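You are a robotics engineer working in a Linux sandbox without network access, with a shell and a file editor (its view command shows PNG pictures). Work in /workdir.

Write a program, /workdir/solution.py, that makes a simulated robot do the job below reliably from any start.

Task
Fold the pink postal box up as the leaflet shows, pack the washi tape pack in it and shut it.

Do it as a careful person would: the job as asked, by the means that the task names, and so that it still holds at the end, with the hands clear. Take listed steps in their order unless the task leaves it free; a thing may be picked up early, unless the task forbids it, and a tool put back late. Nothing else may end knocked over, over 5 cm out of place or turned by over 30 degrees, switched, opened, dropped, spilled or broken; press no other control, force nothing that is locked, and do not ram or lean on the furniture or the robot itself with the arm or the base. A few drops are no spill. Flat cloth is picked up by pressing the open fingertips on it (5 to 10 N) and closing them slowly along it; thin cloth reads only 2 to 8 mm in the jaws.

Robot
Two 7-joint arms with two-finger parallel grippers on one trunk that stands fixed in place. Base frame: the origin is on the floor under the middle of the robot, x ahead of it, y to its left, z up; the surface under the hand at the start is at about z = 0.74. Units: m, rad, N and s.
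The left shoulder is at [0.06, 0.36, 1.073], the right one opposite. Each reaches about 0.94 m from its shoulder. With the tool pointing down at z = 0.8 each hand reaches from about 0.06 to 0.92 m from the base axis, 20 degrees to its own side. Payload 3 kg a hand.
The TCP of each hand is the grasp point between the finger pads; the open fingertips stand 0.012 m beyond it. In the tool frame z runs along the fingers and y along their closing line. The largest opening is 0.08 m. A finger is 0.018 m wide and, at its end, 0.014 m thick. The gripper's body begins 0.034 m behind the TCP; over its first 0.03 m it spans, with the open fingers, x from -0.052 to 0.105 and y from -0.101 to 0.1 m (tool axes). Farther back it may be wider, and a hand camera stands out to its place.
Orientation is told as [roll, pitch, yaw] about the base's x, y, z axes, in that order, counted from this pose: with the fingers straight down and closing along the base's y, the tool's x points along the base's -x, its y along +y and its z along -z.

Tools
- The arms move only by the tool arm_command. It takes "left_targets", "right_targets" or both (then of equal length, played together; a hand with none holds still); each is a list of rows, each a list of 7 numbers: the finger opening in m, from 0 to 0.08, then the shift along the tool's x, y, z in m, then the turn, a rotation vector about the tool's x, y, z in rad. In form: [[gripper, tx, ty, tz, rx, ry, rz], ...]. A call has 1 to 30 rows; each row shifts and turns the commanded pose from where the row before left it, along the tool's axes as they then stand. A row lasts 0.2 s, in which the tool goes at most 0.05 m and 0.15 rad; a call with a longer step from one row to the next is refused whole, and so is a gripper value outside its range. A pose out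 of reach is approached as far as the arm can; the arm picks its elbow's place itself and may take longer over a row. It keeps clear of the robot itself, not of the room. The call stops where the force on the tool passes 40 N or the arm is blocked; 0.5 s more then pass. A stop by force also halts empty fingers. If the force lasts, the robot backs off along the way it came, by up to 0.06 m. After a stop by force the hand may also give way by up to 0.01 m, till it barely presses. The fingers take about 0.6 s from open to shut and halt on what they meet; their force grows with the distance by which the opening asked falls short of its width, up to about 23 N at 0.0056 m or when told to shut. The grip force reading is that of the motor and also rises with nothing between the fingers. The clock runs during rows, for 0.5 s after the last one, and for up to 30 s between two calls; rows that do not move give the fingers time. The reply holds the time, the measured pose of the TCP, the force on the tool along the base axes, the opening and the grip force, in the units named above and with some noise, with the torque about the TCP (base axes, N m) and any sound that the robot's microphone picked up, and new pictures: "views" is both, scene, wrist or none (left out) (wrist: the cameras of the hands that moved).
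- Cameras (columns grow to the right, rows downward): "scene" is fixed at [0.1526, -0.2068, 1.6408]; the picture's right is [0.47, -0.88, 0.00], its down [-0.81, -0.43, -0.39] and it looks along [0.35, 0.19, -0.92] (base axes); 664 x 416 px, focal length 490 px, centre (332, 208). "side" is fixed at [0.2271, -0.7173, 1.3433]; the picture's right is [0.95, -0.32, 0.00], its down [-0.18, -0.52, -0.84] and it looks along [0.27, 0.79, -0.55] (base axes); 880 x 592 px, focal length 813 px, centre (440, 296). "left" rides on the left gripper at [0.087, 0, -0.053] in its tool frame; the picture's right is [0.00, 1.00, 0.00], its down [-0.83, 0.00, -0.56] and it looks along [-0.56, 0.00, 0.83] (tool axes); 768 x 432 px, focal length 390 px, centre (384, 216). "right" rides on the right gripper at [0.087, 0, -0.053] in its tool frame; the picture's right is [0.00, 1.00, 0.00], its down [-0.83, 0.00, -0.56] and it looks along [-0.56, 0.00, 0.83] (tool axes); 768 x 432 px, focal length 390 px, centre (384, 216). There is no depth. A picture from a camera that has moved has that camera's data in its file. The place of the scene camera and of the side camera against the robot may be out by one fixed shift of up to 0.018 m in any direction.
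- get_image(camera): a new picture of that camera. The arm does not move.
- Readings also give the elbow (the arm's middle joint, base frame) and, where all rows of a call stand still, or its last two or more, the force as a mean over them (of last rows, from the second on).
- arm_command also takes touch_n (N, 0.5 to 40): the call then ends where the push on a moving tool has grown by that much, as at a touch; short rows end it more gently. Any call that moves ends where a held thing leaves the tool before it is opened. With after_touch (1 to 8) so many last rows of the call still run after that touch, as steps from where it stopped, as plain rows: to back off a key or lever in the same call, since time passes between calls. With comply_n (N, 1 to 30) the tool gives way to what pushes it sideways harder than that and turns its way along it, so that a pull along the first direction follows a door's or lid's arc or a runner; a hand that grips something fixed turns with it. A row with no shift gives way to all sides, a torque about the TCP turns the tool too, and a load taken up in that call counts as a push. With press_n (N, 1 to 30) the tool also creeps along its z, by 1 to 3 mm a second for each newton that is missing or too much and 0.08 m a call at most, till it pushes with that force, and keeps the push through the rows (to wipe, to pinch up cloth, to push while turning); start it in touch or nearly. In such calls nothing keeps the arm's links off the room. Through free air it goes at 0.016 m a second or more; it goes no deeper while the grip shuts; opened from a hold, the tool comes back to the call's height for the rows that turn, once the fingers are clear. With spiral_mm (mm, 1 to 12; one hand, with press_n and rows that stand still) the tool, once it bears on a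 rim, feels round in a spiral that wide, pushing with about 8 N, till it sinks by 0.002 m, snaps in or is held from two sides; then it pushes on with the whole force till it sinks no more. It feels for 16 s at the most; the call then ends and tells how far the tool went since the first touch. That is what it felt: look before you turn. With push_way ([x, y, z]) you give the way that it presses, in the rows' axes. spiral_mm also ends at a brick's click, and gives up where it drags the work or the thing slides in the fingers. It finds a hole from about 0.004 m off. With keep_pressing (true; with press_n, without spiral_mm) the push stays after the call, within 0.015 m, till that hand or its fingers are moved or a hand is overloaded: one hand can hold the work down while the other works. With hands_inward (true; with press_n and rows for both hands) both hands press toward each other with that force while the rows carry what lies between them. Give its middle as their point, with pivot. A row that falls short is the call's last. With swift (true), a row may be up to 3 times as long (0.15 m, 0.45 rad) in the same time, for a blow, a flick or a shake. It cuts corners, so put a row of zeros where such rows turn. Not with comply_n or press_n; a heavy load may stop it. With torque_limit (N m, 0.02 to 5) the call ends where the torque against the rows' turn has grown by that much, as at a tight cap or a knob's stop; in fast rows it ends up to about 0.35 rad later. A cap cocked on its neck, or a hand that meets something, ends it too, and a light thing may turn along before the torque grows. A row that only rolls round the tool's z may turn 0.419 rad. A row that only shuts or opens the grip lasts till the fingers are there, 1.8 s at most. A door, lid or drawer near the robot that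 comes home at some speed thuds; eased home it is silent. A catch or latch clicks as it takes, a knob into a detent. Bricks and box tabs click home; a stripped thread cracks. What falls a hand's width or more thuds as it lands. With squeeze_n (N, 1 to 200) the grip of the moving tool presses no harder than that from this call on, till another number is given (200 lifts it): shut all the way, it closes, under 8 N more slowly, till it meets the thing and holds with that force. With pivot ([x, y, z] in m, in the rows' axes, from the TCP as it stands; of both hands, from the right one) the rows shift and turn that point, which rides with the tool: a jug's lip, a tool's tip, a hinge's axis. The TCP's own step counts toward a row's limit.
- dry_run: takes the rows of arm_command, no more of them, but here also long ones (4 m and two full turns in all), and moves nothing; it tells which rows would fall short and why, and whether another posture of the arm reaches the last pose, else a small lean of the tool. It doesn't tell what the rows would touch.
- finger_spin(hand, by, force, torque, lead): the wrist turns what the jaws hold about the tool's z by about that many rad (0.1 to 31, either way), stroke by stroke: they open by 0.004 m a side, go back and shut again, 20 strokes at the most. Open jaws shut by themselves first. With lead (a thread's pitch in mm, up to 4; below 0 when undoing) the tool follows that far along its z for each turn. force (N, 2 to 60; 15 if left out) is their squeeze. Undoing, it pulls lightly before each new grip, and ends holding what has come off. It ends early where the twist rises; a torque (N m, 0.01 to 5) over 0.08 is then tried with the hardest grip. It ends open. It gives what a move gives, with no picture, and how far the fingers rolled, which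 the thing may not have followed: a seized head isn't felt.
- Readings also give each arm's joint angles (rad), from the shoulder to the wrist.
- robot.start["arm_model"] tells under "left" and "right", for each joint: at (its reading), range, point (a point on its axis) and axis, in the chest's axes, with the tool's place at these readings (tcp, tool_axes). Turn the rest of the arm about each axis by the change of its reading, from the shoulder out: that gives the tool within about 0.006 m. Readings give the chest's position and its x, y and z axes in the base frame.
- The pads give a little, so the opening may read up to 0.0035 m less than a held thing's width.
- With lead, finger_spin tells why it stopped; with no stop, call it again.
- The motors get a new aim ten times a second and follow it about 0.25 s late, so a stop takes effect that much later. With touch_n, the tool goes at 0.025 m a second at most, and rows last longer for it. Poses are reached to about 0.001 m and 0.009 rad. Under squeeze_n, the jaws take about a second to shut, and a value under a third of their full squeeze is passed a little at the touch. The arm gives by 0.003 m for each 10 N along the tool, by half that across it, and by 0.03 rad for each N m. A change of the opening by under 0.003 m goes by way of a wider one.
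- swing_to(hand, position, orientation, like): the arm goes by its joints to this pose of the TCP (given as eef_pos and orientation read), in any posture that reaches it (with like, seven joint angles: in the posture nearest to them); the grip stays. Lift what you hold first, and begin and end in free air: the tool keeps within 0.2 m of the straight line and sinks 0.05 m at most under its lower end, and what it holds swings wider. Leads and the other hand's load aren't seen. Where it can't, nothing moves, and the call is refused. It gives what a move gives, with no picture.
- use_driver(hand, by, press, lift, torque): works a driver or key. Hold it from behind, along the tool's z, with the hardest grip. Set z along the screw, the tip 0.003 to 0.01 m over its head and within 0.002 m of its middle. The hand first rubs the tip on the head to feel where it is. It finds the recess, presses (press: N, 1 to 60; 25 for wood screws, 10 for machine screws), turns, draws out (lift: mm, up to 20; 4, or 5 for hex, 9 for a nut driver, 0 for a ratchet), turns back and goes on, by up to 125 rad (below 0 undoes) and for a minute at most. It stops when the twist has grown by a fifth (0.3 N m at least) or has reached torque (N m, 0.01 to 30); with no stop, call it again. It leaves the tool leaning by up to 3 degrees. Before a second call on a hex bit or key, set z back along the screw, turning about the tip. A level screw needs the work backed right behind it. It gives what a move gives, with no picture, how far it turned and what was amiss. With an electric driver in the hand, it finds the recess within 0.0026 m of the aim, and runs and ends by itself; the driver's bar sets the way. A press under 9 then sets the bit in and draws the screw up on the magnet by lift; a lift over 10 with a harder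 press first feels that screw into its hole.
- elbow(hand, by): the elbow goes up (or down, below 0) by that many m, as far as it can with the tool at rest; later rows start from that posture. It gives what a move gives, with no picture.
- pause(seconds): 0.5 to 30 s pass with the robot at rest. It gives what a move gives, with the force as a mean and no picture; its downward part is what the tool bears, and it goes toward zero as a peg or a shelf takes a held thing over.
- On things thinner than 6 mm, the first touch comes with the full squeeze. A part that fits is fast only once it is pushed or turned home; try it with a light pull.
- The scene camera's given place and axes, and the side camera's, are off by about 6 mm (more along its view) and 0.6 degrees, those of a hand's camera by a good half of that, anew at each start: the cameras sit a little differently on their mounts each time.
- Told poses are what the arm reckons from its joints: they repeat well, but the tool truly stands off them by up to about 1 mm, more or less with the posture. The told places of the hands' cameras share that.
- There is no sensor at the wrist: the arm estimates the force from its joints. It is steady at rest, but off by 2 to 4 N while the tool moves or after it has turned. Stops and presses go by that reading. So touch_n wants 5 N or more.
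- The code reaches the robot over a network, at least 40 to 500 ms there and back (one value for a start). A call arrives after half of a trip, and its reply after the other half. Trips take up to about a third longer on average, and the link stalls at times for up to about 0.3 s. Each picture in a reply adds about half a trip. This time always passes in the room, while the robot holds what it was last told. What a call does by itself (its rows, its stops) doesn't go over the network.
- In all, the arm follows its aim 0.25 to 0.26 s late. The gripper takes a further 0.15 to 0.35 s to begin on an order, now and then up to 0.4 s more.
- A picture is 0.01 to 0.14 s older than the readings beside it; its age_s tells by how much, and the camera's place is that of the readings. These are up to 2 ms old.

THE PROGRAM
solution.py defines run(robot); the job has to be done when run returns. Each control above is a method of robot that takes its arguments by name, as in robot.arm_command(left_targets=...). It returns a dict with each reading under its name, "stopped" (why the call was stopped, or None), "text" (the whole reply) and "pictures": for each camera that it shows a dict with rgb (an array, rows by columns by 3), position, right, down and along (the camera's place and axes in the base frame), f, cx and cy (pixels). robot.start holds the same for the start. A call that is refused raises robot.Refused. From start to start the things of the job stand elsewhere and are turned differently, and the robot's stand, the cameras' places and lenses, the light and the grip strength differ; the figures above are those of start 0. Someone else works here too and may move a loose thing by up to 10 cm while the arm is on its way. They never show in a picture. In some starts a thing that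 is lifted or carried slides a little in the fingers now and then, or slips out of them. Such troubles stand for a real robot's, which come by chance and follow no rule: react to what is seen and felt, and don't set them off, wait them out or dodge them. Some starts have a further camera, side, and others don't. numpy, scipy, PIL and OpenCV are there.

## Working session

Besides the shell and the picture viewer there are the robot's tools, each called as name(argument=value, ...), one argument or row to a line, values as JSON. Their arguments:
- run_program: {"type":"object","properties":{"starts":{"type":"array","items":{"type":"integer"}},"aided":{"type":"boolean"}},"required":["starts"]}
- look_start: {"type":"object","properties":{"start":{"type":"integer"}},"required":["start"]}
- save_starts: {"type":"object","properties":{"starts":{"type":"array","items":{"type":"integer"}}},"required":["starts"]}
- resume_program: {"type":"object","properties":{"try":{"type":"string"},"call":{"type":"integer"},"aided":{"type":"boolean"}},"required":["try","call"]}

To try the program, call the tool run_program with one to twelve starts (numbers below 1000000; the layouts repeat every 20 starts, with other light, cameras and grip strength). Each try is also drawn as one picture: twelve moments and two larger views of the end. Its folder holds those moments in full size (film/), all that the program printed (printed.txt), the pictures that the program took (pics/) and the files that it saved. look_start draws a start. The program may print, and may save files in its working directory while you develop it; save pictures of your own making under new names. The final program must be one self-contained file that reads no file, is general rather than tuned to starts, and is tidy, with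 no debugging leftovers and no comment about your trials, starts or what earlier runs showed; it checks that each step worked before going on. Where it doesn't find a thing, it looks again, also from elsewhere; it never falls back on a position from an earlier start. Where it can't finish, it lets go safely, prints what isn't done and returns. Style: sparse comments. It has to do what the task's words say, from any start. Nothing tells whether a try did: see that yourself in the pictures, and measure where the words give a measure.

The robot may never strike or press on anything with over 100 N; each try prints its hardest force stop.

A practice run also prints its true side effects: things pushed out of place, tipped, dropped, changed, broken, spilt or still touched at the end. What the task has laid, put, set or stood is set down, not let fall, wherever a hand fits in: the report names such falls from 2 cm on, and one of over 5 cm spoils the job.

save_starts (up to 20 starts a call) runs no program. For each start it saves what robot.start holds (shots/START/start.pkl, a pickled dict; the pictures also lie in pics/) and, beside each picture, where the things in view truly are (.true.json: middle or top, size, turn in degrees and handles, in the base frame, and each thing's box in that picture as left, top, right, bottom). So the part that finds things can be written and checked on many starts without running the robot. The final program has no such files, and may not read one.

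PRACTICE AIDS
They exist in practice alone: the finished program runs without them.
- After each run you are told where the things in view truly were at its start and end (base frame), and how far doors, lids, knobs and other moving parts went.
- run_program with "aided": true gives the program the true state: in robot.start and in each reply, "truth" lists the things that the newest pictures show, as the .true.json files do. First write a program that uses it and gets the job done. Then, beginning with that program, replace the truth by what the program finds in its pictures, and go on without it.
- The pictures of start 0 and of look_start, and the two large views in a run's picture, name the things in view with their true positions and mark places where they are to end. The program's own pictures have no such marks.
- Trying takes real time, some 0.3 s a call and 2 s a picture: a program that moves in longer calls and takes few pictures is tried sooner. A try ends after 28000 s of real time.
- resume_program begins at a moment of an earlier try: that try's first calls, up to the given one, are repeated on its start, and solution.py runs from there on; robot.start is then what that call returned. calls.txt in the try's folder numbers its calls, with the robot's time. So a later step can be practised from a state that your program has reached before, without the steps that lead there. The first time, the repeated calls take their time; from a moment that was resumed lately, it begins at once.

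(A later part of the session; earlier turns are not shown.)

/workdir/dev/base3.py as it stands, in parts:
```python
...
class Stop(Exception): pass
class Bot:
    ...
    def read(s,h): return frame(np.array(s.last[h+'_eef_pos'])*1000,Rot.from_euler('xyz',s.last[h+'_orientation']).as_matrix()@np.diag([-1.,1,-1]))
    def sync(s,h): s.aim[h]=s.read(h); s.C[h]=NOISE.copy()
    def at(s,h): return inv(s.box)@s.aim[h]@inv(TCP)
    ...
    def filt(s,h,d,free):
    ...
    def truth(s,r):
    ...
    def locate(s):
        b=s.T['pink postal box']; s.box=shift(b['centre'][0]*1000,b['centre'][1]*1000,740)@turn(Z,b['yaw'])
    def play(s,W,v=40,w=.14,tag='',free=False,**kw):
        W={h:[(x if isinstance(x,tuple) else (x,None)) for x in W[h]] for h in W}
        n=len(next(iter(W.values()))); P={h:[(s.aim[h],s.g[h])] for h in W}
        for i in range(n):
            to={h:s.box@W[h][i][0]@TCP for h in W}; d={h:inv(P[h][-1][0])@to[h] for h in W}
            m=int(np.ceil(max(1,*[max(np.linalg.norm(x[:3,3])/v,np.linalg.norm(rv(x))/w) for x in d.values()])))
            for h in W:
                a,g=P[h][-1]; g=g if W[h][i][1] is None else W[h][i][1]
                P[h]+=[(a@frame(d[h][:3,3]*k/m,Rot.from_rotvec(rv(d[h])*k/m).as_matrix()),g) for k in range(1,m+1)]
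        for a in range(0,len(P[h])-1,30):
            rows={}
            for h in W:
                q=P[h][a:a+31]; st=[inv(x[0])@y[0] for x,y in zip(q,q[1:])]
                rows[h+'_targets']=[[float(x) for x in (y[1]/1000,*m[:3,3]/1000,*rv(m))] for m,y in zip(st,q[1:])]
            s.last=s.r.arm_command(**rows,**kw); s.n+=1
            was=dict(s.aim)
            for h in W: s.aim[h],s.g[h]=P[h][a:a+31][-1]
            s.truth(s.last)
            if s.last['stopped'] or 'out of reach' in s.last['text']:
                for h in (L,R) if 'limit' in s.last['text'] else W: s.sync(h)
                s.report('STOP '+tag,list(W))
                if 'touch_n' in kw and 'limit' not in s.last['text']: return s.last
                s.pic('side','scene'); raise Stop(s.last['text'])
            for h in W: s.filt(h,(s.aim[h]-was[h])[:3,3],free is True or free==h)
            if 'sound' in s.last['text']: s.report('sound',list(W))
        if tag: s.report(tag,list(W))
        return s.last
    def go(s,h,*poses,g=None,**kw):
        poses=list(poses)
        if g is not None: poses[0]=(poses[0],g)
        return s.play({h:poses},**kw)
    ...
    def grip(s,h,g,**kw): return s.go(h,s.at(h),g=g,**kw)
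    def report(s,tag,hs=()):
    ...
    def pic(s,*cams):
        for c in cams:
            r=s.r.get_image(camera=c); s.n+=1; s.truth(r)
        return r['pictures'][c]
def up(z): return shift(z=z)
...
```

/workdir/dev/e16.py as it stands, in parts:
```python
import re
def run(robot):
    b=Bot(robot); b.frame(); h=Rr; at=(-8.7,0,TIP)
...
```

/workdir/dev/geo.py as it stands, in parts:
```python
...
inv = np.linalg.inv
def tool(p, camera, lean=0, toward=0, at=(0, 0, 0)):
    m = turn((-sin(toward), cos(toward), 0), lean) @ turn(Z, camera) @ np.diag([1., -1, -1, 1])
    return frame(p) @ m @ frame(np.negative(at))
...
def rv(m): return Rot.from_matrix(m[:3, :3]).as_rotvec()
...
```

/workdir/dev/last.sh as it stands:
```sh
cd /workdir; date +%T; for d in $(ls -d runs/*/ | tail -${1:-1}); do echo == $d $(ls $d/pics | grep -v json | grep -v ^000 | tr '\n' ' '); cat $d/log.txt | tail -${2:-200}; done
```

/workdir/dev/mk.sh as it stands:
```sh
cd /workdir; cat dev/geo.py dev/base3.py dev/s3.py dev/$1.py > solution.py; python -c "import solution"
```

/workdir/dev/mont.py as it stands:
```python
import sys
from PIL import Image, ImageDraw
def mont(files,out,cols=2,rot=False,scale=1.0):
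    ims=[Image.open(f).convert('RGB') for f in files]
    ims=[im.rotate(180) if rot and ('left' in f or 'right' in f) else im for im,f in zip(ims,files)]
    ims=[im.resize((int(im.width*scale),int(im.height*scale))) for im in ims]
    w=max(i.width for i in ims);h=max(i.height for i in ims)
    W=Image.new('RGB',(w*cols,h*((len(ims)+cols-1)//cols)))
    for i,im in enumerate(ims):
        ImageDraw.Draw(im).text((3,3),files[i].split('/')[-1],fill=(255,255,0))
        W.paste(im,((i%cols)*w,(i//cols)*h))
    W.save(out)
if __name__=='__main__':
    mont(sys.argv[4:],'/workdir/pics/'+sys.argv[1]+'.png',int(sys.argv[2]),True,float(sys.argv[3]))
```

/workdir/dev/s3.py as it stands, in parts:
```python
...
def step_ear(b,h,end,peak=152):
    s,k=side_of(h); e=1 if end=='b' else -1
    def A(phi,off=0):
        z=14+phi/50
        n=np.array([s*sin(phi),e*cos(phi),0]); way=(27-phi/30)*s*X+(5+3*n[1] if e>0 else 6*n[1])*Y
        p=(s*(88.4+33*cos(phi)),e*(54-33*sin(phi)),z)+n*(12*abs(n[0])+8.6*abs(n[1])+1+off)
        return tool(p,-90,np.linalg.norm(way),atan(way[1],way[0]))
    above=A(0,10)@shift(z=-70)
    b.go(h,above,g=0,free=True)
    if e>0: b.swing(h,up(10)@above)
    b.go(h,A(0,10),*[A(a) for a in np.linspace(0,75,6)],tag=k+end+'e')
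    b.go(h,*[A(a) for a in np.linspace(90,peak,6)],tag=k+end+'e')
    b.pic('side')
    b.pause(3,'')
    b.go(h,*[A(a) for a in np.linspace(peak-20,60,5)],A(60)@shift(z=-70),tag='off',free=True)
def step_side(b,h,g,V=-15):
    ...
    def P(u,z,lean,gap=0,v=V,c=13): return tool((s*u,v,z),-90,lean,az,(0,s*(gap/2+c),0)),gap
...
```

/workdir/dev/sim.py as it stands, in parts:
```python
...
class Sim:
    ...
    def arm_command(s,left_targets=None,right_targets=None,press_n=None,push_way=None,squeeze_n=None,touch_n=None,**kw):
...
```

```bash
cd /workdir; sh dev/last.sh | grep -v ^swing | cut -c1-290
```

```text
01:29:39
== runs/033_start16/ 033_scene.png 050_side.png 060_scene.png 072_side.png 073_scene.png
[6:59] grab l[17 -54 28] e[-0.3 -0.1 -0.2] F[-0 0 -0] g1.9 |box[0 -1 1] 0/0 F=90 lfe=-5 rfe=-5
[7:62] raised r[113 156 79] e[0.4 -0 0.2] F[2 -2 -2] g70.0 l[18 -49 138] e[0.4 -0.5 0.4] F[-0 -3 -1] g1.9 |box[1 -4 92] 0/22 F=78
[8:64] under r[80 155 32] e[-0.8 -0.5 -0.5] F[1 -1 -0] g70.0 |box[1 -4 92] 0/22
[9:67] lifted r[100 132 131] e[-0.6 -0.1 -0 ] F[2 -0 -2] g70.0 l[18 -53 48] e[0.4 0.2 -0.1] F[-0 -3 -1] g1.9 |box[1 -3 40] 0/21 F=111 B=2 rw=2
[11:70] pinch r[102 148 103] e[-0.1 -0.5 -0.2] F[-0 -1 -3] g1.5 |box[1 -3 39] 0/19 F=109 lid=5 rw=0
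[12:73] crack l[19 -56 32] e[0.9 -3 -1.5] F[-4 -7 -2] g1.9 r[103 101 117] e[1.1 2.2 1.7] F[3 7 0] g1.7 |box[2 -5 17] 0/12 F=104 B=22 lid=42
[13:75] mid l[18 -61 27] e[0.4 -1.5 -0.5] F[-1 -6 -1] g1.9 r[102 76 100] e[0.1 1.5 1.6] F[2 4 1] g1.7 |box[1 -2 1] 0/0 F=79 B=102 lid=-46
[14:77] over l[19 -60 27] e[0.7 -0.4 -0.1] F[2 -4 -2] g1.9 r[102 59 69] e[0.4 3.5 5.6] F[2 6 9] g1.7 |box[1 -1 1] 0/0 B=147 lbe=-6 rbe=-7 lid=-105
[16:107] pause r[102 56 65] e[0 0.4 1.8] F[2 1 4] g1.7 |box[1 0 1] 0/0 B=153 lbe=-29 rbe=-29 lid=-110
[17:110] return l[18 -57 29] e[0.3 -0.1 0.7] F[0 -3 -2] g1.9 r[102 106 86] e[-0.2 -0.6 -0.1] F[2 -0 -3] g1.5 |box[1 0 2] 0/0 F=82 B=89 rbe=-14 lid=-54
[19:113] open r[102 106 86] e[-0.2 -0.6 -0.3] F[1 -0 -2] g50.3 |box[1 0 1] 0/0 F=90 B=84 lid=-57
[23:118] end |box[1 0 1] 0/0 lbe=-14
[24:119] let go l[19 -53 28] e[0.6 0.1 0.2] F[-0 -1 -2] g39.8 |box[1 0 1] 0/0 F=86
[28:124] grab l[-54 -53 28] e[0.3 0.1 0.2] F[1 1 -2] g1.9 |box[0 -1 1] 0/0 F=90 B=82
[32:134] STOP rbe r[129 80 29] e[0 0 0] F[-0 -1 -1] g0.0 |box[0 0 1] 0/0 B=75 rbe=-10 lid=-59 !!stopped in row 4 (right hand): the force on the tool passed its limit at 44 N (the readings are from after the stop); the commande
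```

```bash
cd /workdir; tail -12 runs/033_start16/calls.txt | paste - - - -; python - <<'EOF'
s=open('dev/s3.py').read()
s=s.replace("above=A(0,10)@","start=A(0,18+7*e); above=start@").replace("b.go(h,A(0,10),*","b.go(h,start,*")
open('dev/s3.py','w').write(s)
EOF
cat > dev/e34.py <<'EOF'
def job(b):
    b.pic('scene'); b.locate(); b.g[L]=0
    g=tool((-55,-53.5,28),180,22,180)
    step_ear(b,R,'b'); step_ear(b,R,'f')
    step_side(b,R,g)
    b.pic('side')
EOF
sh dev/mk.sh e34
```

```text
45 117.9 s get_image	46 119.2 s arm_command	47 120.4 s arm_command	48 121.7 s swing_to
49 122.9 s arm_command	50 124.1 s arm_command	51 126.3 s arm_command	52 129.3 s arm_command
53 132.4 s swing_to	54 133.7 s arm_command	55 133.8 s get_image	56 134.0 s get_image
```

resume_program(
  try="033_start16",
  call=51,
  aided=true,
)

```text
start 16: the program ran to its end; ended at 171 s after 28 calls; force stops 0; side effects: post box front is still touched; post box right side is still touched; post box right inner is still touched; picture: runs/034_start16/film.png
truly, at the start (base frame, m): pink postal box middle [0.359, -0.101, 0.741], turned -94.0 degrees; washi tape pack middle [0.578, 0.098, 0.75], turned 55.0 degrees; pink postal box inside top [0.363, -0.101, 0.742], turned -94.0 degrees; pink postal box right back ear middle [0.427, -0.218, 0.741], turned to 0.0 degrees (shut 90.0, open 0.0); pink postal box right lid wing middle [0.507, -0.212, 0.741], turned to 0.0 degrees (shut 90.0, open 0.0); leaflet middle [0.784, -0.115, 0.873], turned -90.0 degrees; pink postal box right inner wall middle [0.347, -0.267, 0.741], turned to 0.0 degrees (shut 90.0, open 0.0); pink postal box right wall top middle [0.349, -0.242, 0.741], turned to 0.0 degrees (shut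 90.0, open 0.0); letter peg middle [0.475, -0.5, 0.767], turned -90.0 degrees; pink postal box left lid wing middle [0.522, -0.013, 0.741], turned to 0.0 degrees (shut 90.0, open 0.0); pink postal box right outer wall middle [0.351, -0.215, 0.741], turned to 0.0 degrees (shut 90.0, open 0.0); letter peg middle [0.42, -0.5, 0.767], turned -90.0 degrees; letter peg middle [0.53, -0.5, 0.767], turned -90.0 degrees; letter rack middle [0.475, -0.5, 0.75], turned -90.0 degrees; pink postal box lid middle [0.513, -0.112, 0.741], turned to -0.0 degrees (shut 90.0, open 0.0); pink postal box back wall middle [0.437, -0.106, 0.741], turned to -0.0 degrees (shut 90.0, open 0.0)
truly, at the end (base frame, m): pink postal box middle [0.42, -0.071, 0.741], turned -68.0 degrees; washi tape pack middle [0.578, 0.098, 0.75], turned 55.0 degrees; pink postal box inside top [0.423, -0.07, 0.742], turned -68.0 degrees; pink postal box right inner wall middle [0.45, -0.148, 0.769], turned to 114.9 degrees (shut 90.0, open 0.0); pink postal box right outer wall middle [0.453, -0.156, 0.765], turned to 89.6 degrees (shut 90.0, open 0.0); pink postal box right front ear middle [0.424, -0.165, 0.763], turned to 89.5 degrees (shut 90.0, open 0.0); pink postal box right wall top middle [0.452, -0.154, 0.791], turned to 55.0 degrees (shut 90.0, open 0.0); pink postal box right back ear middle [0.484, -0.141, 0.767], turned to 89.4 degrees (shut 90.0, open 0.0); pink postal box left front ear middle [0.327, 0.012, 0.764], turned to -5.2 degrees (shut 90.0, open 0.0); pink postal box front wall middle [0.37, -0.091, 0.765], turned to 90.2 degrees (shut 90.0, open 0.0); pink postal box left outer wall middle [0.377, 0.036, 0.741], turned to 0.9 degrees (shut 90.0, open 0.0); pink postal box left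 wall top middle [0.368, 0.06, 0.742], turned to 1.3 degrees (shut 90.0, open 0.0); pink postal box back wall middle [0.473, -0.05, 0.765], turned to 80.3 degrees (shut 90.0, open 0.0); pink postal box left inner wall middle [0.358, 0.084, 0.743], turned to 1.2 degrees (shut 90.0, open 0.0); pink postal box left back ear middle [0.436, 0.055, 0.762], turned to -11.5 degrees (shut 90.0, open 0.0); pink postal box right lid wing middle [0.562, -0.122, 0.805], turned to -1.2 degrees (shut 90.0, open 0.0)
truly, parts that move: pink postal box right back ear turns from 90 (shut) to 0 (open) degrees: 0 at the start, -29.3 to 150 on the way, 89.4 at the end; pink postal box right lid wing turns from 90 (shut) to 0 (open) degrees: 0 at the start, -1.3 to 1.6 on the way, -1.2 at the end; pink postal box right inner wall turns from 90 (shut) to 0 (open) degrees: 0 at the start, 0 to 120.6 on the way, 114.9 at the end; pink postal box right wall top turns from 90 (shut) to 0 (open) degrees: 0 at the start, 0 to 67.3 on the way, 55 at the end; pink postal box left lid wing turns from 90 (shut) to 0 (open) degrees: 0 at the start, 0 to 0 on the way, 0 at the end; pink postal box right outer wall turns from 90 (shut) to 0 (open) degrees: 0 at the start, 0 to 90.6 on the way, 89.6 at the end; pink postal box lid turns from 90 (shut) to 0 (open) degrees: -0 at the start, -110.4 to 42.3 on the way, -61.3 at the end; pink postal box back wall turns from 90 (shut) to 0 (open) degrees: -0 at the start, -0 to 152.9 on the way, 80.3 at the end
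```

```bash
cd /workdir; sh dev/last.sh | grep -v ^swing | cut -c1-250
```

```text
01:32:19
== runs/034_start16/ 069_scene.png 075_side.png 082_side.png 094_side.png 100_side.png 101_scene.png
[4:134] rbe r[112 25 15] e[0.3 -0.9 -0.2] F[-0 0 -1] g0.0 |box[-0 -1 1] 0/0 F=90 B=92 lfe=-5 lbe=-14 rfe=-5 rbe=75 lid=-60
[5:136] rbe r[66 26 17] e[0.1 -0.1 -0.3] F[0 -2 0] g0.0 |box[0 0 1] 0/0 B=82 rbe=150 lid=-61
[8:142] off r[148 41 78] e[0.2 -0.1 -0 ] F[0 -1 -2] g0.0 |box[0 0 1] 0/0 B=78 rbe=85
[10:145] rfe r[112 -27 16] e[0.5 -0.7 0.2] F[1 -2 -2] g0.0 |box[0 0 1] 0/0 rfe=74
[11:147] rfe r[66 -27 17] e[0.3 -0.6 -0.4] F[0 0 -2] g0.0 |box[0 0 1] 0/0 rfe=153
[14:153] off r[149 -37 78] e[0.5 -0.2 -0.5] F[0 -1 -2] g0.0 |box[0 0 1] 0/0 rfe=88
[15:154] rolled l[-61 -53 47] e[-0.3 0.4 0.4] F[-1 0 -2] g1.9 r[226 -15 62] e[0.4 0.1 -0.4] F[0 -1 -2] g0.0 |box[-2 -0 23] 0/9 F=86 lbe=-12 lO=3
[17:158] down l[-56 -53 28] e[-0.5 0.1 0.3] F[-2 -0 -1] g1.9 r[176 -15 20] e[0.9 -0.2 0.6] F[2 -1 0] g0.0 |box[0 0 1] 0/0 F=90 lO=1 rO=18 rT=15 rI=14
[18:160] half r[121 -15 58] e[0.4 -0.1 -0.5] F[1 -2 -1] g0.0 |box[-1 0 1] 0/0 rO=70 rT=11 rI=4
[19:162] raised r[103 -15 77] e[0.3 -0.3 -0 ] F[1 0 -2] g0.0 |box[-0 -1 1] 0/0 rfe=89 rbe=88 rO=85
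[20:164] bent r[66 -15 66] e[0.1 -0.4 0.2] F[2 1 1] g0.0 |box[-1 -1 1] 0/0 rbe=94 rO=91 rT=52 rI=12
[21:165] opened r[80 -15 57] e[0.1 -0.2 -0.1] F[-0 0 -0] g36.0 |box[-0 -1 1] 0/0 rbe=90 rO=87 rT=65
[23:166] straddle r[80 -15 45] e[-0 0.1 0.5] F[-1 -0 1] g36.2 |box[0 0 1] 0/0 rbe=88 rT=67 rI=35
[24:167] straddle r[80 -15 34] e[0.3 0.4 0.5] F[0 1 2] g36.0 |box[-1 -1 1] 0/0 rbe=92 rO=89 rT=61 rI=64
[25:168] straddle r[80 -15 20] e[0.4 0 0.5] F[-0 1 0] g36.2 |box[-0 -1 1] 0/0 rbe=89 rT=58 rI=87
[26:170] STOP closing r[88 -15 19] e[0 0 0] F[-1 1 -1] g7.0 |box[1 -1 1] 0/0 B=80 rI=121 !!stopped in row 5 (right hand): the held thing left the tool; the commanded pose is now the measured one
```

```bash
cd /workdir; python - <<'EOF'
s=open('dev/base3.py').read()
a=s.index("        for a in range(0,len(P[h])-1,30):"); z=s.index("        if tag: s.report(tag,list(W))\n        return s.last\n    def go")
s=s[:a]+'''        a=0
        while a<len(P[h])-1:
            rows={}
            for h in W:
                q=[(s.aim[h],0)]+P[h][a+1:a+31]; st=[inv(x[0])@y[0] for x,y in zip(q,q[1:])]
                rows[h+'_targets']=[[float(x) for x in (y[1]/1000,*m[:3,3]/1000,*rv(m))] for m,y in zip(st,q[1:])]
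            s.last=s.r.arm_command(**rows,**kw); s.n+=1
            was=dict(s.aim)
            for h in W: s.aim[h],s.g[h]=P[h][a:a+31][-1]
            s.truth(s.last)
            if s.last['stopped'] or 'out of reach' in s.last['text']:
                for h in (L,R) if 'limit' in s.last['text'] else W: s.sync(h)
                s.report('STOP '+tag,list(W))
                if 'left the tool' in s.last['text']: a+=max(1,int(re.search(r'stopped in row (\\d+)',s.last['text']+' stopped in row 31')[1])-1); continue
                if 'touch_n' in kw and 'limit' not in s.last['text']: return s.last
                s.pic('side','scene'); raise Stop(s.last['text'])
            for h in W: s.filt(h,(s.aim[h]-was[h])[:3,3],free is True or free==h)
            if 'sound' in s.last['text']: s.report('sound',list(W))
            a+=30
'''+s[z:]
s='import re\n'+s
open('dev/base3.py','w').write(s)
EOF
cat > dev/e35.py <<'EOF'
def job(b):
    b.pic('scene'); b.locate(); b.report('s',[R])
    b.g[L]=0
    b.grip(R,0,tag='sq')
    for k in range(5):
        b.go(R,up(-2)@b.at(R),tag='dn')
    b.grip(R,20,tag='open')
    b.go(R,up(70)@b.at(R),free=True,tag='off')
    b.pic('side','right'); b.report('')
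EOF
sh dev/mk.sh e35; tail -4 runs/034_start16/calls.txt
```

```text
76 168.5 s arm_command
77 170.5 s arm_command
78 170.7 s get_image
79 170.8 s get_image
```

resume_program(
  try="034_start16",
  call=77,
  aided=true,
)

```text
start 16: the program ran to its end; ended at 179 s after 11 calls; force stops 0; side effects: post box front is still touched; picture: runs/035_start16/film.png
truly, at the start (base frame, m): pink postal box middle [0.359, -0.101, 0.741], turned -94.0 degrees; washi tape pack middle [0.578, 0.098, 0.75], turned 55.0 degrees; pink postal box inside top [0.363, -0.101, 0.742], turned -94.0 degrees; pink postal box right back ear middle [0.427, -0.218, 0.741], turned to 0.0 degrees (shut 90.0, open 0.0); pink postal box right lid wing middle [0.507, -0.212, 0.741], turned to 0.0 degrees (shut 90.0, open 0.0); leaflet middle [0.784, -0.115, 0.873], turned -90.0 degrees; pink postal box right inner wall middle [0.347, -0.267, 0.741], turned to 0.0 degrees (shut 90.0, open 0.0); pink postal box right wall top middle [0.349, -0.242, 0.741], turned to 0.0 degrees (shut 90.0, open 0.0); letter peg middle [0.475, -0.5, 0.767], turned -90.0 degrees; pink postal box left lid wing middle [0.522, -0.013, 0.741], turned to 0.0 degrees (shut 90.0, open 0.0); pink postal box right outer wall middle [0.351, -0.215, 0.741], turned to 0.0 degrees (shut 90.0, open 0.0); letter peg middle [0.42, -0.5, 0.767], turned -90.0 degrees; letter peg middle [0.53, -0.5, 0.767], turned -90.0 degrees; letter rack middle [0.475, -0.5, 0.75], turned -90.0 degrees; pink postal box lid middle [0.513, -0.112, 0.741], turned to -0.0 degrees (shut 90.0, open 0.0); pink postal box back wall middle [0.437, -0.106, 0.741], turned to -0.0 degrees (shut 90.0, open 0.0)
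truly, at the end (base frame, m): pink postal box middle [0.42, -0.07, 0.741], turned -68.0 degrees; washi tape pack middle [0.578, 0.098, 0.75], turned 55.0 degrees; pink postal box inside top [0.423, -0.068, 0.742], turned -68.0 degrees; pink postal box right inner wall middle [0.456, -0.162, 0.794], turned to 67.7 degrees (shut 90.0, open 0.0); pink postal box left front ear middle [0.327, 0.013, 0.763], turned to -5.2 degrees (shut 90.0, open 0.0); pink postal box right wall top middle [0.464, -0.182, 0.782], turned to 36.0 degrees (shut 90.0, open 0.0); pink postal box front wall middle [0.37, -0.09, 0.765], turned to 90.0 degrees (shut 90.0, open 0.0); pink postal box right front ear middle [0.424, -0.164, 0.764], turned to 87.4 degrees (shut 90.0, open 0.0); pink postal box right outer wall middle [0.459, -0.168, 0.761], turned to 51.4 degrees (shut 90.0, open 0.0); pink postal box right back ear middle [0.484, -0.141, 0.767], turned to 85.4 degrees (shut 90.0, open 0.0); pink postal box left outer wall middle [0.377, 0.037, 0.741], turned to 0.8 degrees (shut 90.0, open 0.0); pink postal box back wall middle [0.472, -0.049, 0.765], turned to 82.1 degrees (shut 90.0, open 0.0); pink postal box left back ear middle [0.435, 0.056, 0.762], turned to -11.2 degrees (shut 90.0, open 0.0); pink postal box right lid wing middle [0.562, -0.12, 0.802], turned to -7.7 degrees (shut 90.0, open 0.0); pink postal box lid middle [0.522, -0.029, 0.803], turned to -66.6 degrees (shut 90.0, open 0.0); pink postal box left lid wing middle [0.487, 0.065, 0.803], turned to 0.0 degrees (shut 90.0, open 0.0)
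truly, parts that move: pink postal box right back ear turns from 90 (shut) to 0 (open) degrees: 0 at the start, -14.1 to 149.9 on the way, 85.4 at the end; pink postal box right lid wing turns from 90 (shut) to 0 (open) degrees: 0 at the start, -7.8 to 0.2 on the way, -7.7 at the end; pink postal box right inner wall turns from 90 (shut) to 0 (open) degrees: 0 at the start, 0 to 116 on the way, 67.7 at the end; pink postal box right wall top turns from 90 (shut) to 0 (open) degrees: 0 at the start, 0 to 72.5 on the way, 36 at the end; pink postal box left lid wing turns from 90 (shut) to 0 (open) degrees: 0 at the start, 0 to 0 on the way, 0 at the end; pink postal box right outer wall turns from 90 (shut) to 0 (open) degrees: 0 at the start, 0 to 90.5 on the way, 51.4 at the end; pink postal box lid turns from 90 (shut) to 0 (open) degrees: -0 at the start, -68.3 to -0 on the way, -66.6 at the end; pink postal box back wall turns from 90 (shut) to 0 (open) degrees: -0 at the start, -0 to 91.6 on the way, 82.1 at the end
```

```bash
cd /workdir; sh dev/last.sh | grep -v ^swing | cut -c1-250
```

```text
01:33:55
== runs/035_start16/ 102_scene.png 111_side.png 112_right.png
[1:170] s r[87 -15 20] e[0 0 0] F[-3 0 1] g8.3 |box[-0 0 1] 0/0 F=90 B=81 lfe=-5 lbe=-11 rfe=90 rbe=90 rO=90 rT=63 rI=113 rw=-8
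[2:172] sq r[88 -14 19] e[0.1 0.3 -0.1] F[-2 -0 -0] g6.0 |box[-1 0 1] 0/0 rI=116
[3:172] dn r[88 -14 19] e[0.1 0.4 1.7] F[-4 -1 4] g6.0 |box[-1 0 1] 0/0
[4:173] dn r[88 -14 19] e[0.2 0.3 3.7] F[-4 -3 10] g6.0 |box[-1 0 1] 0/0
[5:174] dn r[88 -14 19] e[0.2 0.5 5.7] F[-4 -5 16] g6.0 |box[-1 0 1] 0/0
[6:175] dn r[88 -14 19] e[0.2 0.5 7.7] F[-3 -6 22] g6.0 |box[-1 0 1] 0/0
[7:176] dn r[88 -14 19] e[0.2 0.6 9.7] F[-3 -8 27] g6.0 |box[-1 0 1] 0/0
[8:178] open r[87 -14 19] e[-0.1 0.6 9.9] F[-1 -1 -0] g20.1 |box[-1 0 1] 0/0 B=82 rT=59 rI=108
[9:179] off r[89 -15 80] e[0.6 -0.3 0 ] F[1 1 0] g19.9 |box[-1 0 1] 0/0 rfe=88 rbe=85 rO=51 rT=36 rI=68
[11:179] |box[-1 0 1] 0/0 lid=-67
```

```bash
cd /workdir; python dev/mont.py m 2 1 runs/035_start16/pics/111_side.png runs/035_start16/pics/112_right.png; ls runs/035_start16/film; cat runs/035_start16/pics/111_side.true.json | head -c 1500
```

```text
00_124s.png
01_132s.png
02_132s.png
03_140s.png
04_147s.png
05_147s.png
06_156s.png
07_156s.png
08_165s.png
09_170s.png
10_170s.png
11_179s.pngcat: runs/035_start16/pics/111_side.true.json: No such file or directory
```

View /workdir/pics/m.png

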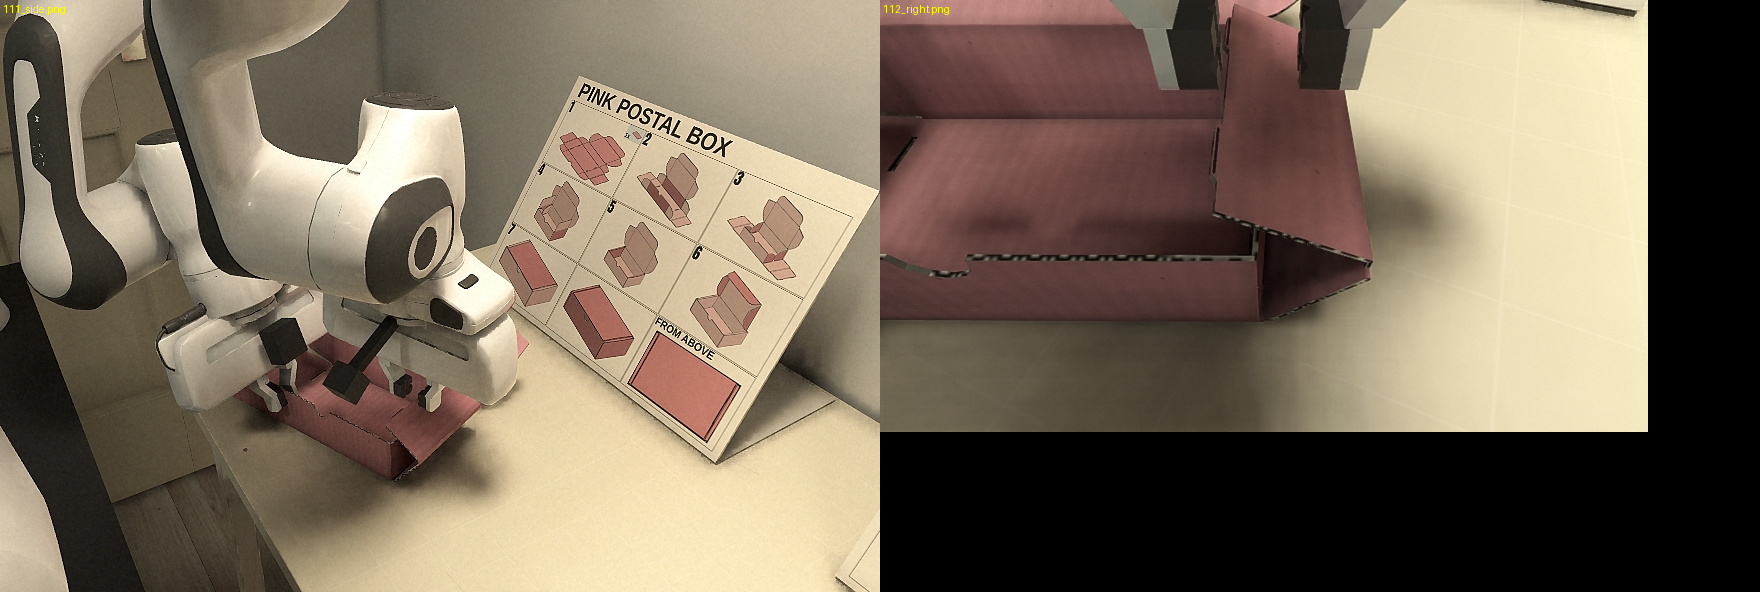

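```bash
cd /workdir; cat > dev/e35.py <<'EOF'
def job(b):
    b.pic('scene'); b.locate(); b.report('s',[R])
    b.g[L]=0; h=R
    def P(u,z,gap): return tool((u,-15,z),-90),gap
    b.go(h,P(80,12,36),*[P(92.5-gap/2,12,gap) for gap in (30,24,18,13,8.5)],tag='closing')
    for z in (8,6,4.5,3,1.5): b.go(h,P(88.3,z,8.5),tag='dn')
    b.pic('right')
    b.grip(R,0,tag='sq')
    b.grip(R,20,tag='open')
    b.go(R,up(90)@b.at(R),free=True,tag='off')
    b.pic('side','right'); b.report('')
EOF
sh dev/mk.sh e35
```

```text
(no output)
```

resume_program(
  try="034_start16",
  call=76,
  aided=true,
)

```text
start 16: the program ran to its end; ended at 180 s after 14 calls; force stops 0; side effects: post box front is still touched; picture: runs/036_start16/film.png
truly, at the start (base frame, m): pink postal box middle [0.359, -0.101, 0.741], turned -94.0 degrees; washi tape pack middle [0.578, 0.098, 0.75], turned 55.0 degrees; pink postal box inside top [0.363, -0.101, 0.742], turned -94.0 degrees; pink postal box right back ear middle [0.427, -0.218, 0.741], turned to 0.0 degrees (shut 90.0, open 0.0); pink postal box right lid wing middle [0.507, -0.212, 0.741], turned to 0.0 degrees (shut 90.0, open 0.0); leaflet middle [0.784, -0.115, 0.873], turned -90.0 degrees; pink postal box right inner wall middle [0.347, -0.267, 0.741], turned to 0.0 degrees (shut 90.0, open 0.0); pink postal box right wall top middle [0.349, -0.242, 0.741], turned to 0.0 degrees (shut 90.0, open 0.0); letter peg middle [0.475, -0.5, 0.767], turned -90.0 degrees; pink postal box left lid wing middle [0.522, -0.013, 0.741], turned to 0.0 degrees (shut 90.0, open 0.0); pink postal box right outer wall middle [0.351, -0.215, 0.741], turned to 0.0 degrees (shut 90.0, open 0.0); letter peg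 middle [0.42, -0.5, 0.767], turned -90.0 degrees; letter peg middle [0.53, -0.5, 0.767], turned -90.0 degrees; letter rack middle [0.475, -0.5, 0.75], turned -90.0 degrees; pink postal box lid middle [0.513, -0.112, 0.741], turned to -0.0 degrees (shut 90.0, open 0.0); pink postal box back wall middle [0.437, -0.106, 0.741], turned to -0.0 degrees (shut 90.0, open 0.0)
truly, at the end (base frame, m): pink postal box middle [0.42, -0.07, 0.741], turned -68.0 degrees; washi tape pack middle [0.578, 0.098, 0.75], turned 55.0 degrees; pink postal box inside top [0.423, -0.068, 0.742], turned -68.0 degrees; pink postal box right inner wall middle [0.456, -0.162, 0.794], turned to 65.6 degrees (shut 90.0, open 0.0); pink postal box left front ear middle [0.327, 0.013, 0.763], turned to -5.2 degrees (shut 90.0, open 0.0); pink postal box front wall middle [0.37, -0.09, 0.765], turned to 90.0 degrees (shut 90.0, open 0.0); pink postal box right wall top middle [0.464, -0.182, 0.782], turned to 38.1 degrees (shut 90.0, open 0.0); pink postal box right front ear middle [0.424, -0.164, 0.764], turned to 87.4 degrees (shut 90.0, open 0.0); pink postal box right outer wall middle [0.459, -0.168, 0.761], turned to 51.3 degrees (shut 90.0, open 0.0); pink postal box left outer wall middle [0.377, 0.037, 0.741], turned to 0.8 degrees (shut 90.0, open 0.0); pink postal box right back ear middle [0.484, -0.141, 0.767], turned to 85.4 degrees (shut 90.0, open 0.0); pink postal box back wall middle [0.472, -0.049, 0.765], turned to 82.4 degrees (shut 90.0, open 0.0); pink postal box left back ear middle [0.435, 0.056, 0.763], turned to -11.2 degrees (shut 90.0, open 0.0); pink postal box right lid wing middle [0.561, -0.12, 0.802], turned to -7.7 degrees (shut 90.0, open 0.0); pink postal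 box lid middle [0.522, -0.029, 0.803], turned to -66.5 degrees (shut 90.0, open 0.0); pink postal box left lid wing middle [0.487, 0.065, 0.803], turned to 0.0 degrees (shut 90.0, open 0.0)
truly, parts that move: pink postal box right back ear turns from 90 (shut) to 0 (open) degrees: 0 at the start, -14.1 to 149.9 on the way, 85.4 at the end; pink postal box right lid wing turns from 90 (shut) to 0 (open) degrees: 0 at the start, -7.8 to 0.2 on the way, -7.7 at the end; pink postal box right inner wall turns from 90 (shut) to 0 (open) degrees: 0 at the start, 0 to 115.1 on the way, 65.6 at the end; pink postal box right wall top turns from 90 (shut) to 0 (open) degrees: 0 at the start, 0 to 72.5 on the way, 38.1 at the end; pink postal box left lid wing turns from 90 (shut) to 0 (open) degrees: 0 at the start, 0 to 0 on the way, 0 at the end; pink postal box right outer wall turns from 90 (shut) to 0 (open) degrees: 0 at the start, 0 to 90.5 on the way, 51.3 at the end; pink postal box lid turns from 90 (shut) to 0 (open) degrees: -0 at the start, -68.3 to -0 on the way, -66.5 at the end; pink postal box back wall turns from 90 (shut) to 0 (open) degrees: -0 at the start, -0 to 91.6 on the way, 82.4 at the end
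```

```bash
cd /workdir; sh dev/last.sh | grep -v ^swing | cut -c1-250
```

```text
01:35:51
== runs/036_start16/ 101_scene.png 109_right.png 114_side.png 115_right.png
[1:169] s r[80 -15 19] e[0 0 0] F[-0 1 1] g36.0 |box[0 0 1] 0/0 F=90 B=80 lfe=-5 lbe=-11 rfe=89 rbe=89 rO=88 rT=65 rI=80 rw=-8
[2:171] STOP closing r[88 -15 12] e[0 0 0] F[-1 0 -0] g7.7 |box[0 0 1] 0/0 rO=90 rI=114 !!stopped in row 6 (right hand): the held thing left the tool; the commanded pose is now the measured one
[3:172] closing r[88 -15 12] e[-0.6 -0.3 -0.1] F[-1 0 -0] g7.5 |box[0 0 1] 0/0
[4:173] dn r[88 -15 9] e[-0.7 -0.4 0.9] F[0 1 1] g7.5 |box[0 0 1] 0/0 B=82
[5:174] dn r[88 -15 7] e[-0.4 -0.5 0.7] F[-1 0 1] g7.3 |box[0 0 1] 0/0 rI=115
[6:174] dn r[88 -15 6] e[-0.7 -0.1 1.4] F[0 -1 4] g7.3 |box[0 0 1] 0/0
[7:175] dn r[88 -15 6] e[-0.7 0.1 2.8] F[0 -2 9] g7.3 |box[0 0 1] 0/0 rI=114
[8:176] dn r[88 -15 6] e[-0.6 0.2 4 ] F[0 -2 10] g7.5 |box[0 0 1] 0/0 rT=68 rI=110
[10:177] sq r[88 -15 6] e[-0.2 0.4 4 ] F[1 -3 10] g6.0 |box[-1 0 1] 0/0 rT=72 rI=108
[11:179] open r[88 -15 6] e[-0.4 0.4 4.4] F[-0 -0 1] g20.1 |box[0 0 1] 0/0 rT=67 rI=104
[12:180] off r[88 -16 91] e[-0.2 -0.1 -0.1] F[0 1 -1] g20.1 |box[0 0 1] 0/0 rfe=87 rbe=85 rO=51 rT=38 rI=66
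[14:180] |box[0 0 1] 0/0 lid=-66
```

```bash
cd /workdir; cat > dev/e35.py <<'EOF'
def job(b):
    b.pic('scene'); b.locate(); b.report('s',[R])
    b.g[L]=0; h=R
    def P(u,z,gap): return tool((u,-15,z),-90),gap
    b.go(h,P(80,12,36),*[P(92.5-gap/2,12,gap) for gap in (30,24,18,13,8.5)],tag='closing')
    for z in (6,2,0,-2,-4,-6): b.go(h,P(88.3,z,8.5),tag='dn')
    b.pic('right')
    b.grip(R,0,tag='sq')
    b.grip(R,20,tag='open')
    b.go(R,up(90)@b.at(R),free=True,tag='off')
    b.pic('side','right'); b.report('')
EOF
sh dev/mk.sh e35
```

```text
(no output)
```

resume_program(
  try="034_start16",
  call=76,
  aided=true,
)

```text
start 16: the program ran to its end; ended at 182 s after 15 calls; force stops 0; side effects: post box front is still touched; picture: runs/037_start16/film.png
truly, at the start (base frame, m): pink postal box middle [0.359, -0.101, 0.741], turned -94.0 degrees; washi tape pack middle [0.578, 0.098, 0.75], turned 55.0 degrees; pink postal box inside top [0.363, -0.101, 0.742], turned -94.0 degrees; pink postal box right back ear middle [0.427, -0.218, 0.741], turned to 0.0 degrees (shut 90.0, open 0.0); pink postal box right lid wing middle [0.507, -0.212, 0.741], turned to 0.0 degrees (shut 90.0, open 0.0); leaflet middle [0.784, -0.115, 0.873], turned -90.0 degrees; pink postal box right inner wall middle [0.347, -0.267, 0.741], turned to 0.0 degrees (shut 90.0, open 0.0); pink postal box right wall top middle [0.349, -0.242, 0.741], turned to 0.0 degrees (shut 90.0, open 0.0); letter peg middle [0.475, -0.5, 0.767], turned -90.0 degrees; pink postal box left lid wing middle [0.522, -0.013, 0.741], turned to 0.0 degrees (shut 90.0, open 0.0); pink postal box right outer wall middle [0.351, -0.215, 0.741], turned to 0.0 degrees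 (shut 90.0, open 0.0); letter peg middle [0.42, -0.5, 0.767], turned -90.0 degrees; letter peg middle [0.53, -0.5, 0.767], turned -90.0 degrees; letter rack middle [0.475, -0.5, 0.75], turned -90.0 degrees; pink postal box lid middle [0.513, -0.112, 0.741], turned to -0.0 degrees (shut 90.0, open 0.0); pink postal box back wall middle [0.437, -0.106, 0.741], turned to -0.0 degrees (shut 90.0, open 0.0)
truly, at the end (base frame, m): pink postal box middle [0.42, -0.07, 0.741], turned -68.0 degrees; washi tape pack middle [0.578, 0.098, 0.75], turned 55.0 degrees; pink postal box inside top [0.423, -0.069, 0.742], turned -68.0 degrees; pink postal box right wall top middle [0.453, -0.153, 0.789], turned to 88.2 degrees (shut 90.0, open 0.0); pink postal box left front ear middle [0.327, 0.013, 0.764], turned to -5.2 degrees (shut 90.0, open 0.0); pink postal box front wall middle [0.37, -0.09, 0.765], turned to 89.8 degrees (shut 90.0, open 0.0); pink postal box right inner wall middle [0.452, -0.15, 0.766], turned to 90.9 degrees (shut 90.0, open 0.0); pink postal box right outer wall middle [0.453, -0.155, 0.765], turned to 89.4 degrees (shut 90.0, open 0.0); pink postal box right front ear middle [0.424, -0.164, 0.764], turned to 89.5 degrees (shut 90.0, open 0.0); pink postal box right back ear middle [0.483, -0.14, 0.766], turned to 89.4 degrees (shut 90.0, open 0.0); pink postal box left outer wall middle [0.377, 0.037, 0.742], turned to 0.9 degrees (shut 90.0, open 0.0); pink postal box back wall middle [0.472, -0.049, 0.765], turned to 84.0 degrees (shut 90.0, open 0.0); pink postal box left back ear middle [0.435, 0.055, 0.763], turned to -11.2 degrees (shut 90.0, open 0.0); pink postal box right lid wing middle [0.56, -0.122, 0.802], turned to -7.7 degrees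 (shut 90.0, open 0.0); pink postal box lid middle [0.521, -0.03, 0.804], turned to -67.3 degrees (shut 90.0, open 0.0); pink postal box left lid wing middle [0.486, 0.064, 0.804], turned to 0.0 degrees (shut 90.0, open 0.0)
truly, parts that move: pink postal box right back ear turns from 90 (shut) to 0 (open) degrees: 0 at the start, 0 to 90.1 on the way, 89.4 at the end; pink postal box right lid wing turns from 90 (shut) to 0 (open) degrees: 0 at the start, -7.7 to 0 on the way, -7.7 at the end; pink postal box right inner wall turns from 90 (shut) to 0 (open) degrees: 0 at the start, 0 to 116.5 on the way, 90.9 at the end; pink postal box right wall top turns from 90 (shut) to 0 (open) degrees: 0 at the start, 0 to 89.7 on the way, 88.2 at the end; pink postal box left lid wing turns from 90 (shut) to 0 (open) degrees: 0 at the start, 0 to 0 on the way, 0 at the end; pink postal box right outer wall turns from 90 (shut) to 0 (open) degrees: 0 at the start, 0 to 90.1 on the way, 89.4 at the end; pink postal box lid turns from 90 (shut) to 0 (open) degrees: -0 at the start, -67.4 to -0 on the way, -67.3 at the end; pink postal box back wall turns from 90 (shut) to 0 (open) degrees: -0 at the start, -0 to 84 on the way, 84 at the end
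```

```bash
cd /workdir; sh dev/last.sh | grep -v ^swing | cut -c1-250
```

```text
01:36:42
== runs/037_start16/ 102_scene.png 111_right.png 116_side.png 117_right.png
[1:169] s r[80 -15 19] e[0 0 0] F[-0 1 1] g36.0 |box[0 0 1] 0/0 F=90 B=80 lfe=-5 lbe=-11 rfe=89 rbe=89 rO=88 rT=65 rI=80 lid=-67 rw=-8
[2:171] STOP closing r[88 -16 12] e[0 0 0] F[-0 1 -0] g8.0 |box[0 0 1] 0/0 rO=90 rI=114 !!stopped in row 6 (right hand): the held thing left the tool; the commanded pose is now the measured one
[3:172] closing r[88 -15 12] e[-0.3 -0.1 0.1] F[-1 -0 0] g7.7 |box[0 0 1] 0/0
[4:173] dn r[88 -15 6] e[0.1 -0 0.3] F[-1 -0 3] g7.5 |box[0 0 1] 0/0 B=82 rT=62 rI=116
[5:174] dn r[88 -15 6] e[-0 0.3 4 ] F[-2 -3 10] g7.5 |box[0 0 1] 0/0 rT=64 rI=114
[6:175] dn r[88 -15 6] e[-0.2 0.4 5.5] F[-1 -4 12] g7.5 |box[0 0 1] 0/0 rT=71 rI=108
[7:175] dn r[88 -14 5] e[-0.2 0.5 7 ] F[-0 -5 19] g7.7 |box[0 0 1] 0/0 rT=78 rI=101
[8:176] dn r[88 -14 4] e[-0.1 0.8 8.4] F[0 -3 20] g7.8 |box[0 0 1] 0/0 B=83 rT=85 rI=94
[9:177] dn r[88 -14 4] e[-0.2 1 10.1] F[1 -6 26] g7.8 |box[0 0 1] 0/0 rT=88 rI=91 !!heard: click, click
[11:178] sq r[89 -14 4] e[0.5 1.3 10 ] F[0 -7 25] g6.1 |box[0 0 1] 0/0
[12:180] open r[89 -14 4] e[0.3 1.2 10.3] F[0 1 1] g20.1 |box[0 0 1] 0/0
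[13:182] off r[88 -16 84] e[-0.1 -0.3 -0.1] F[-0 0 0] g20.1 |box[-0 -1 1] 0/0
[15:182] |box[0 0 1] 0/0
```

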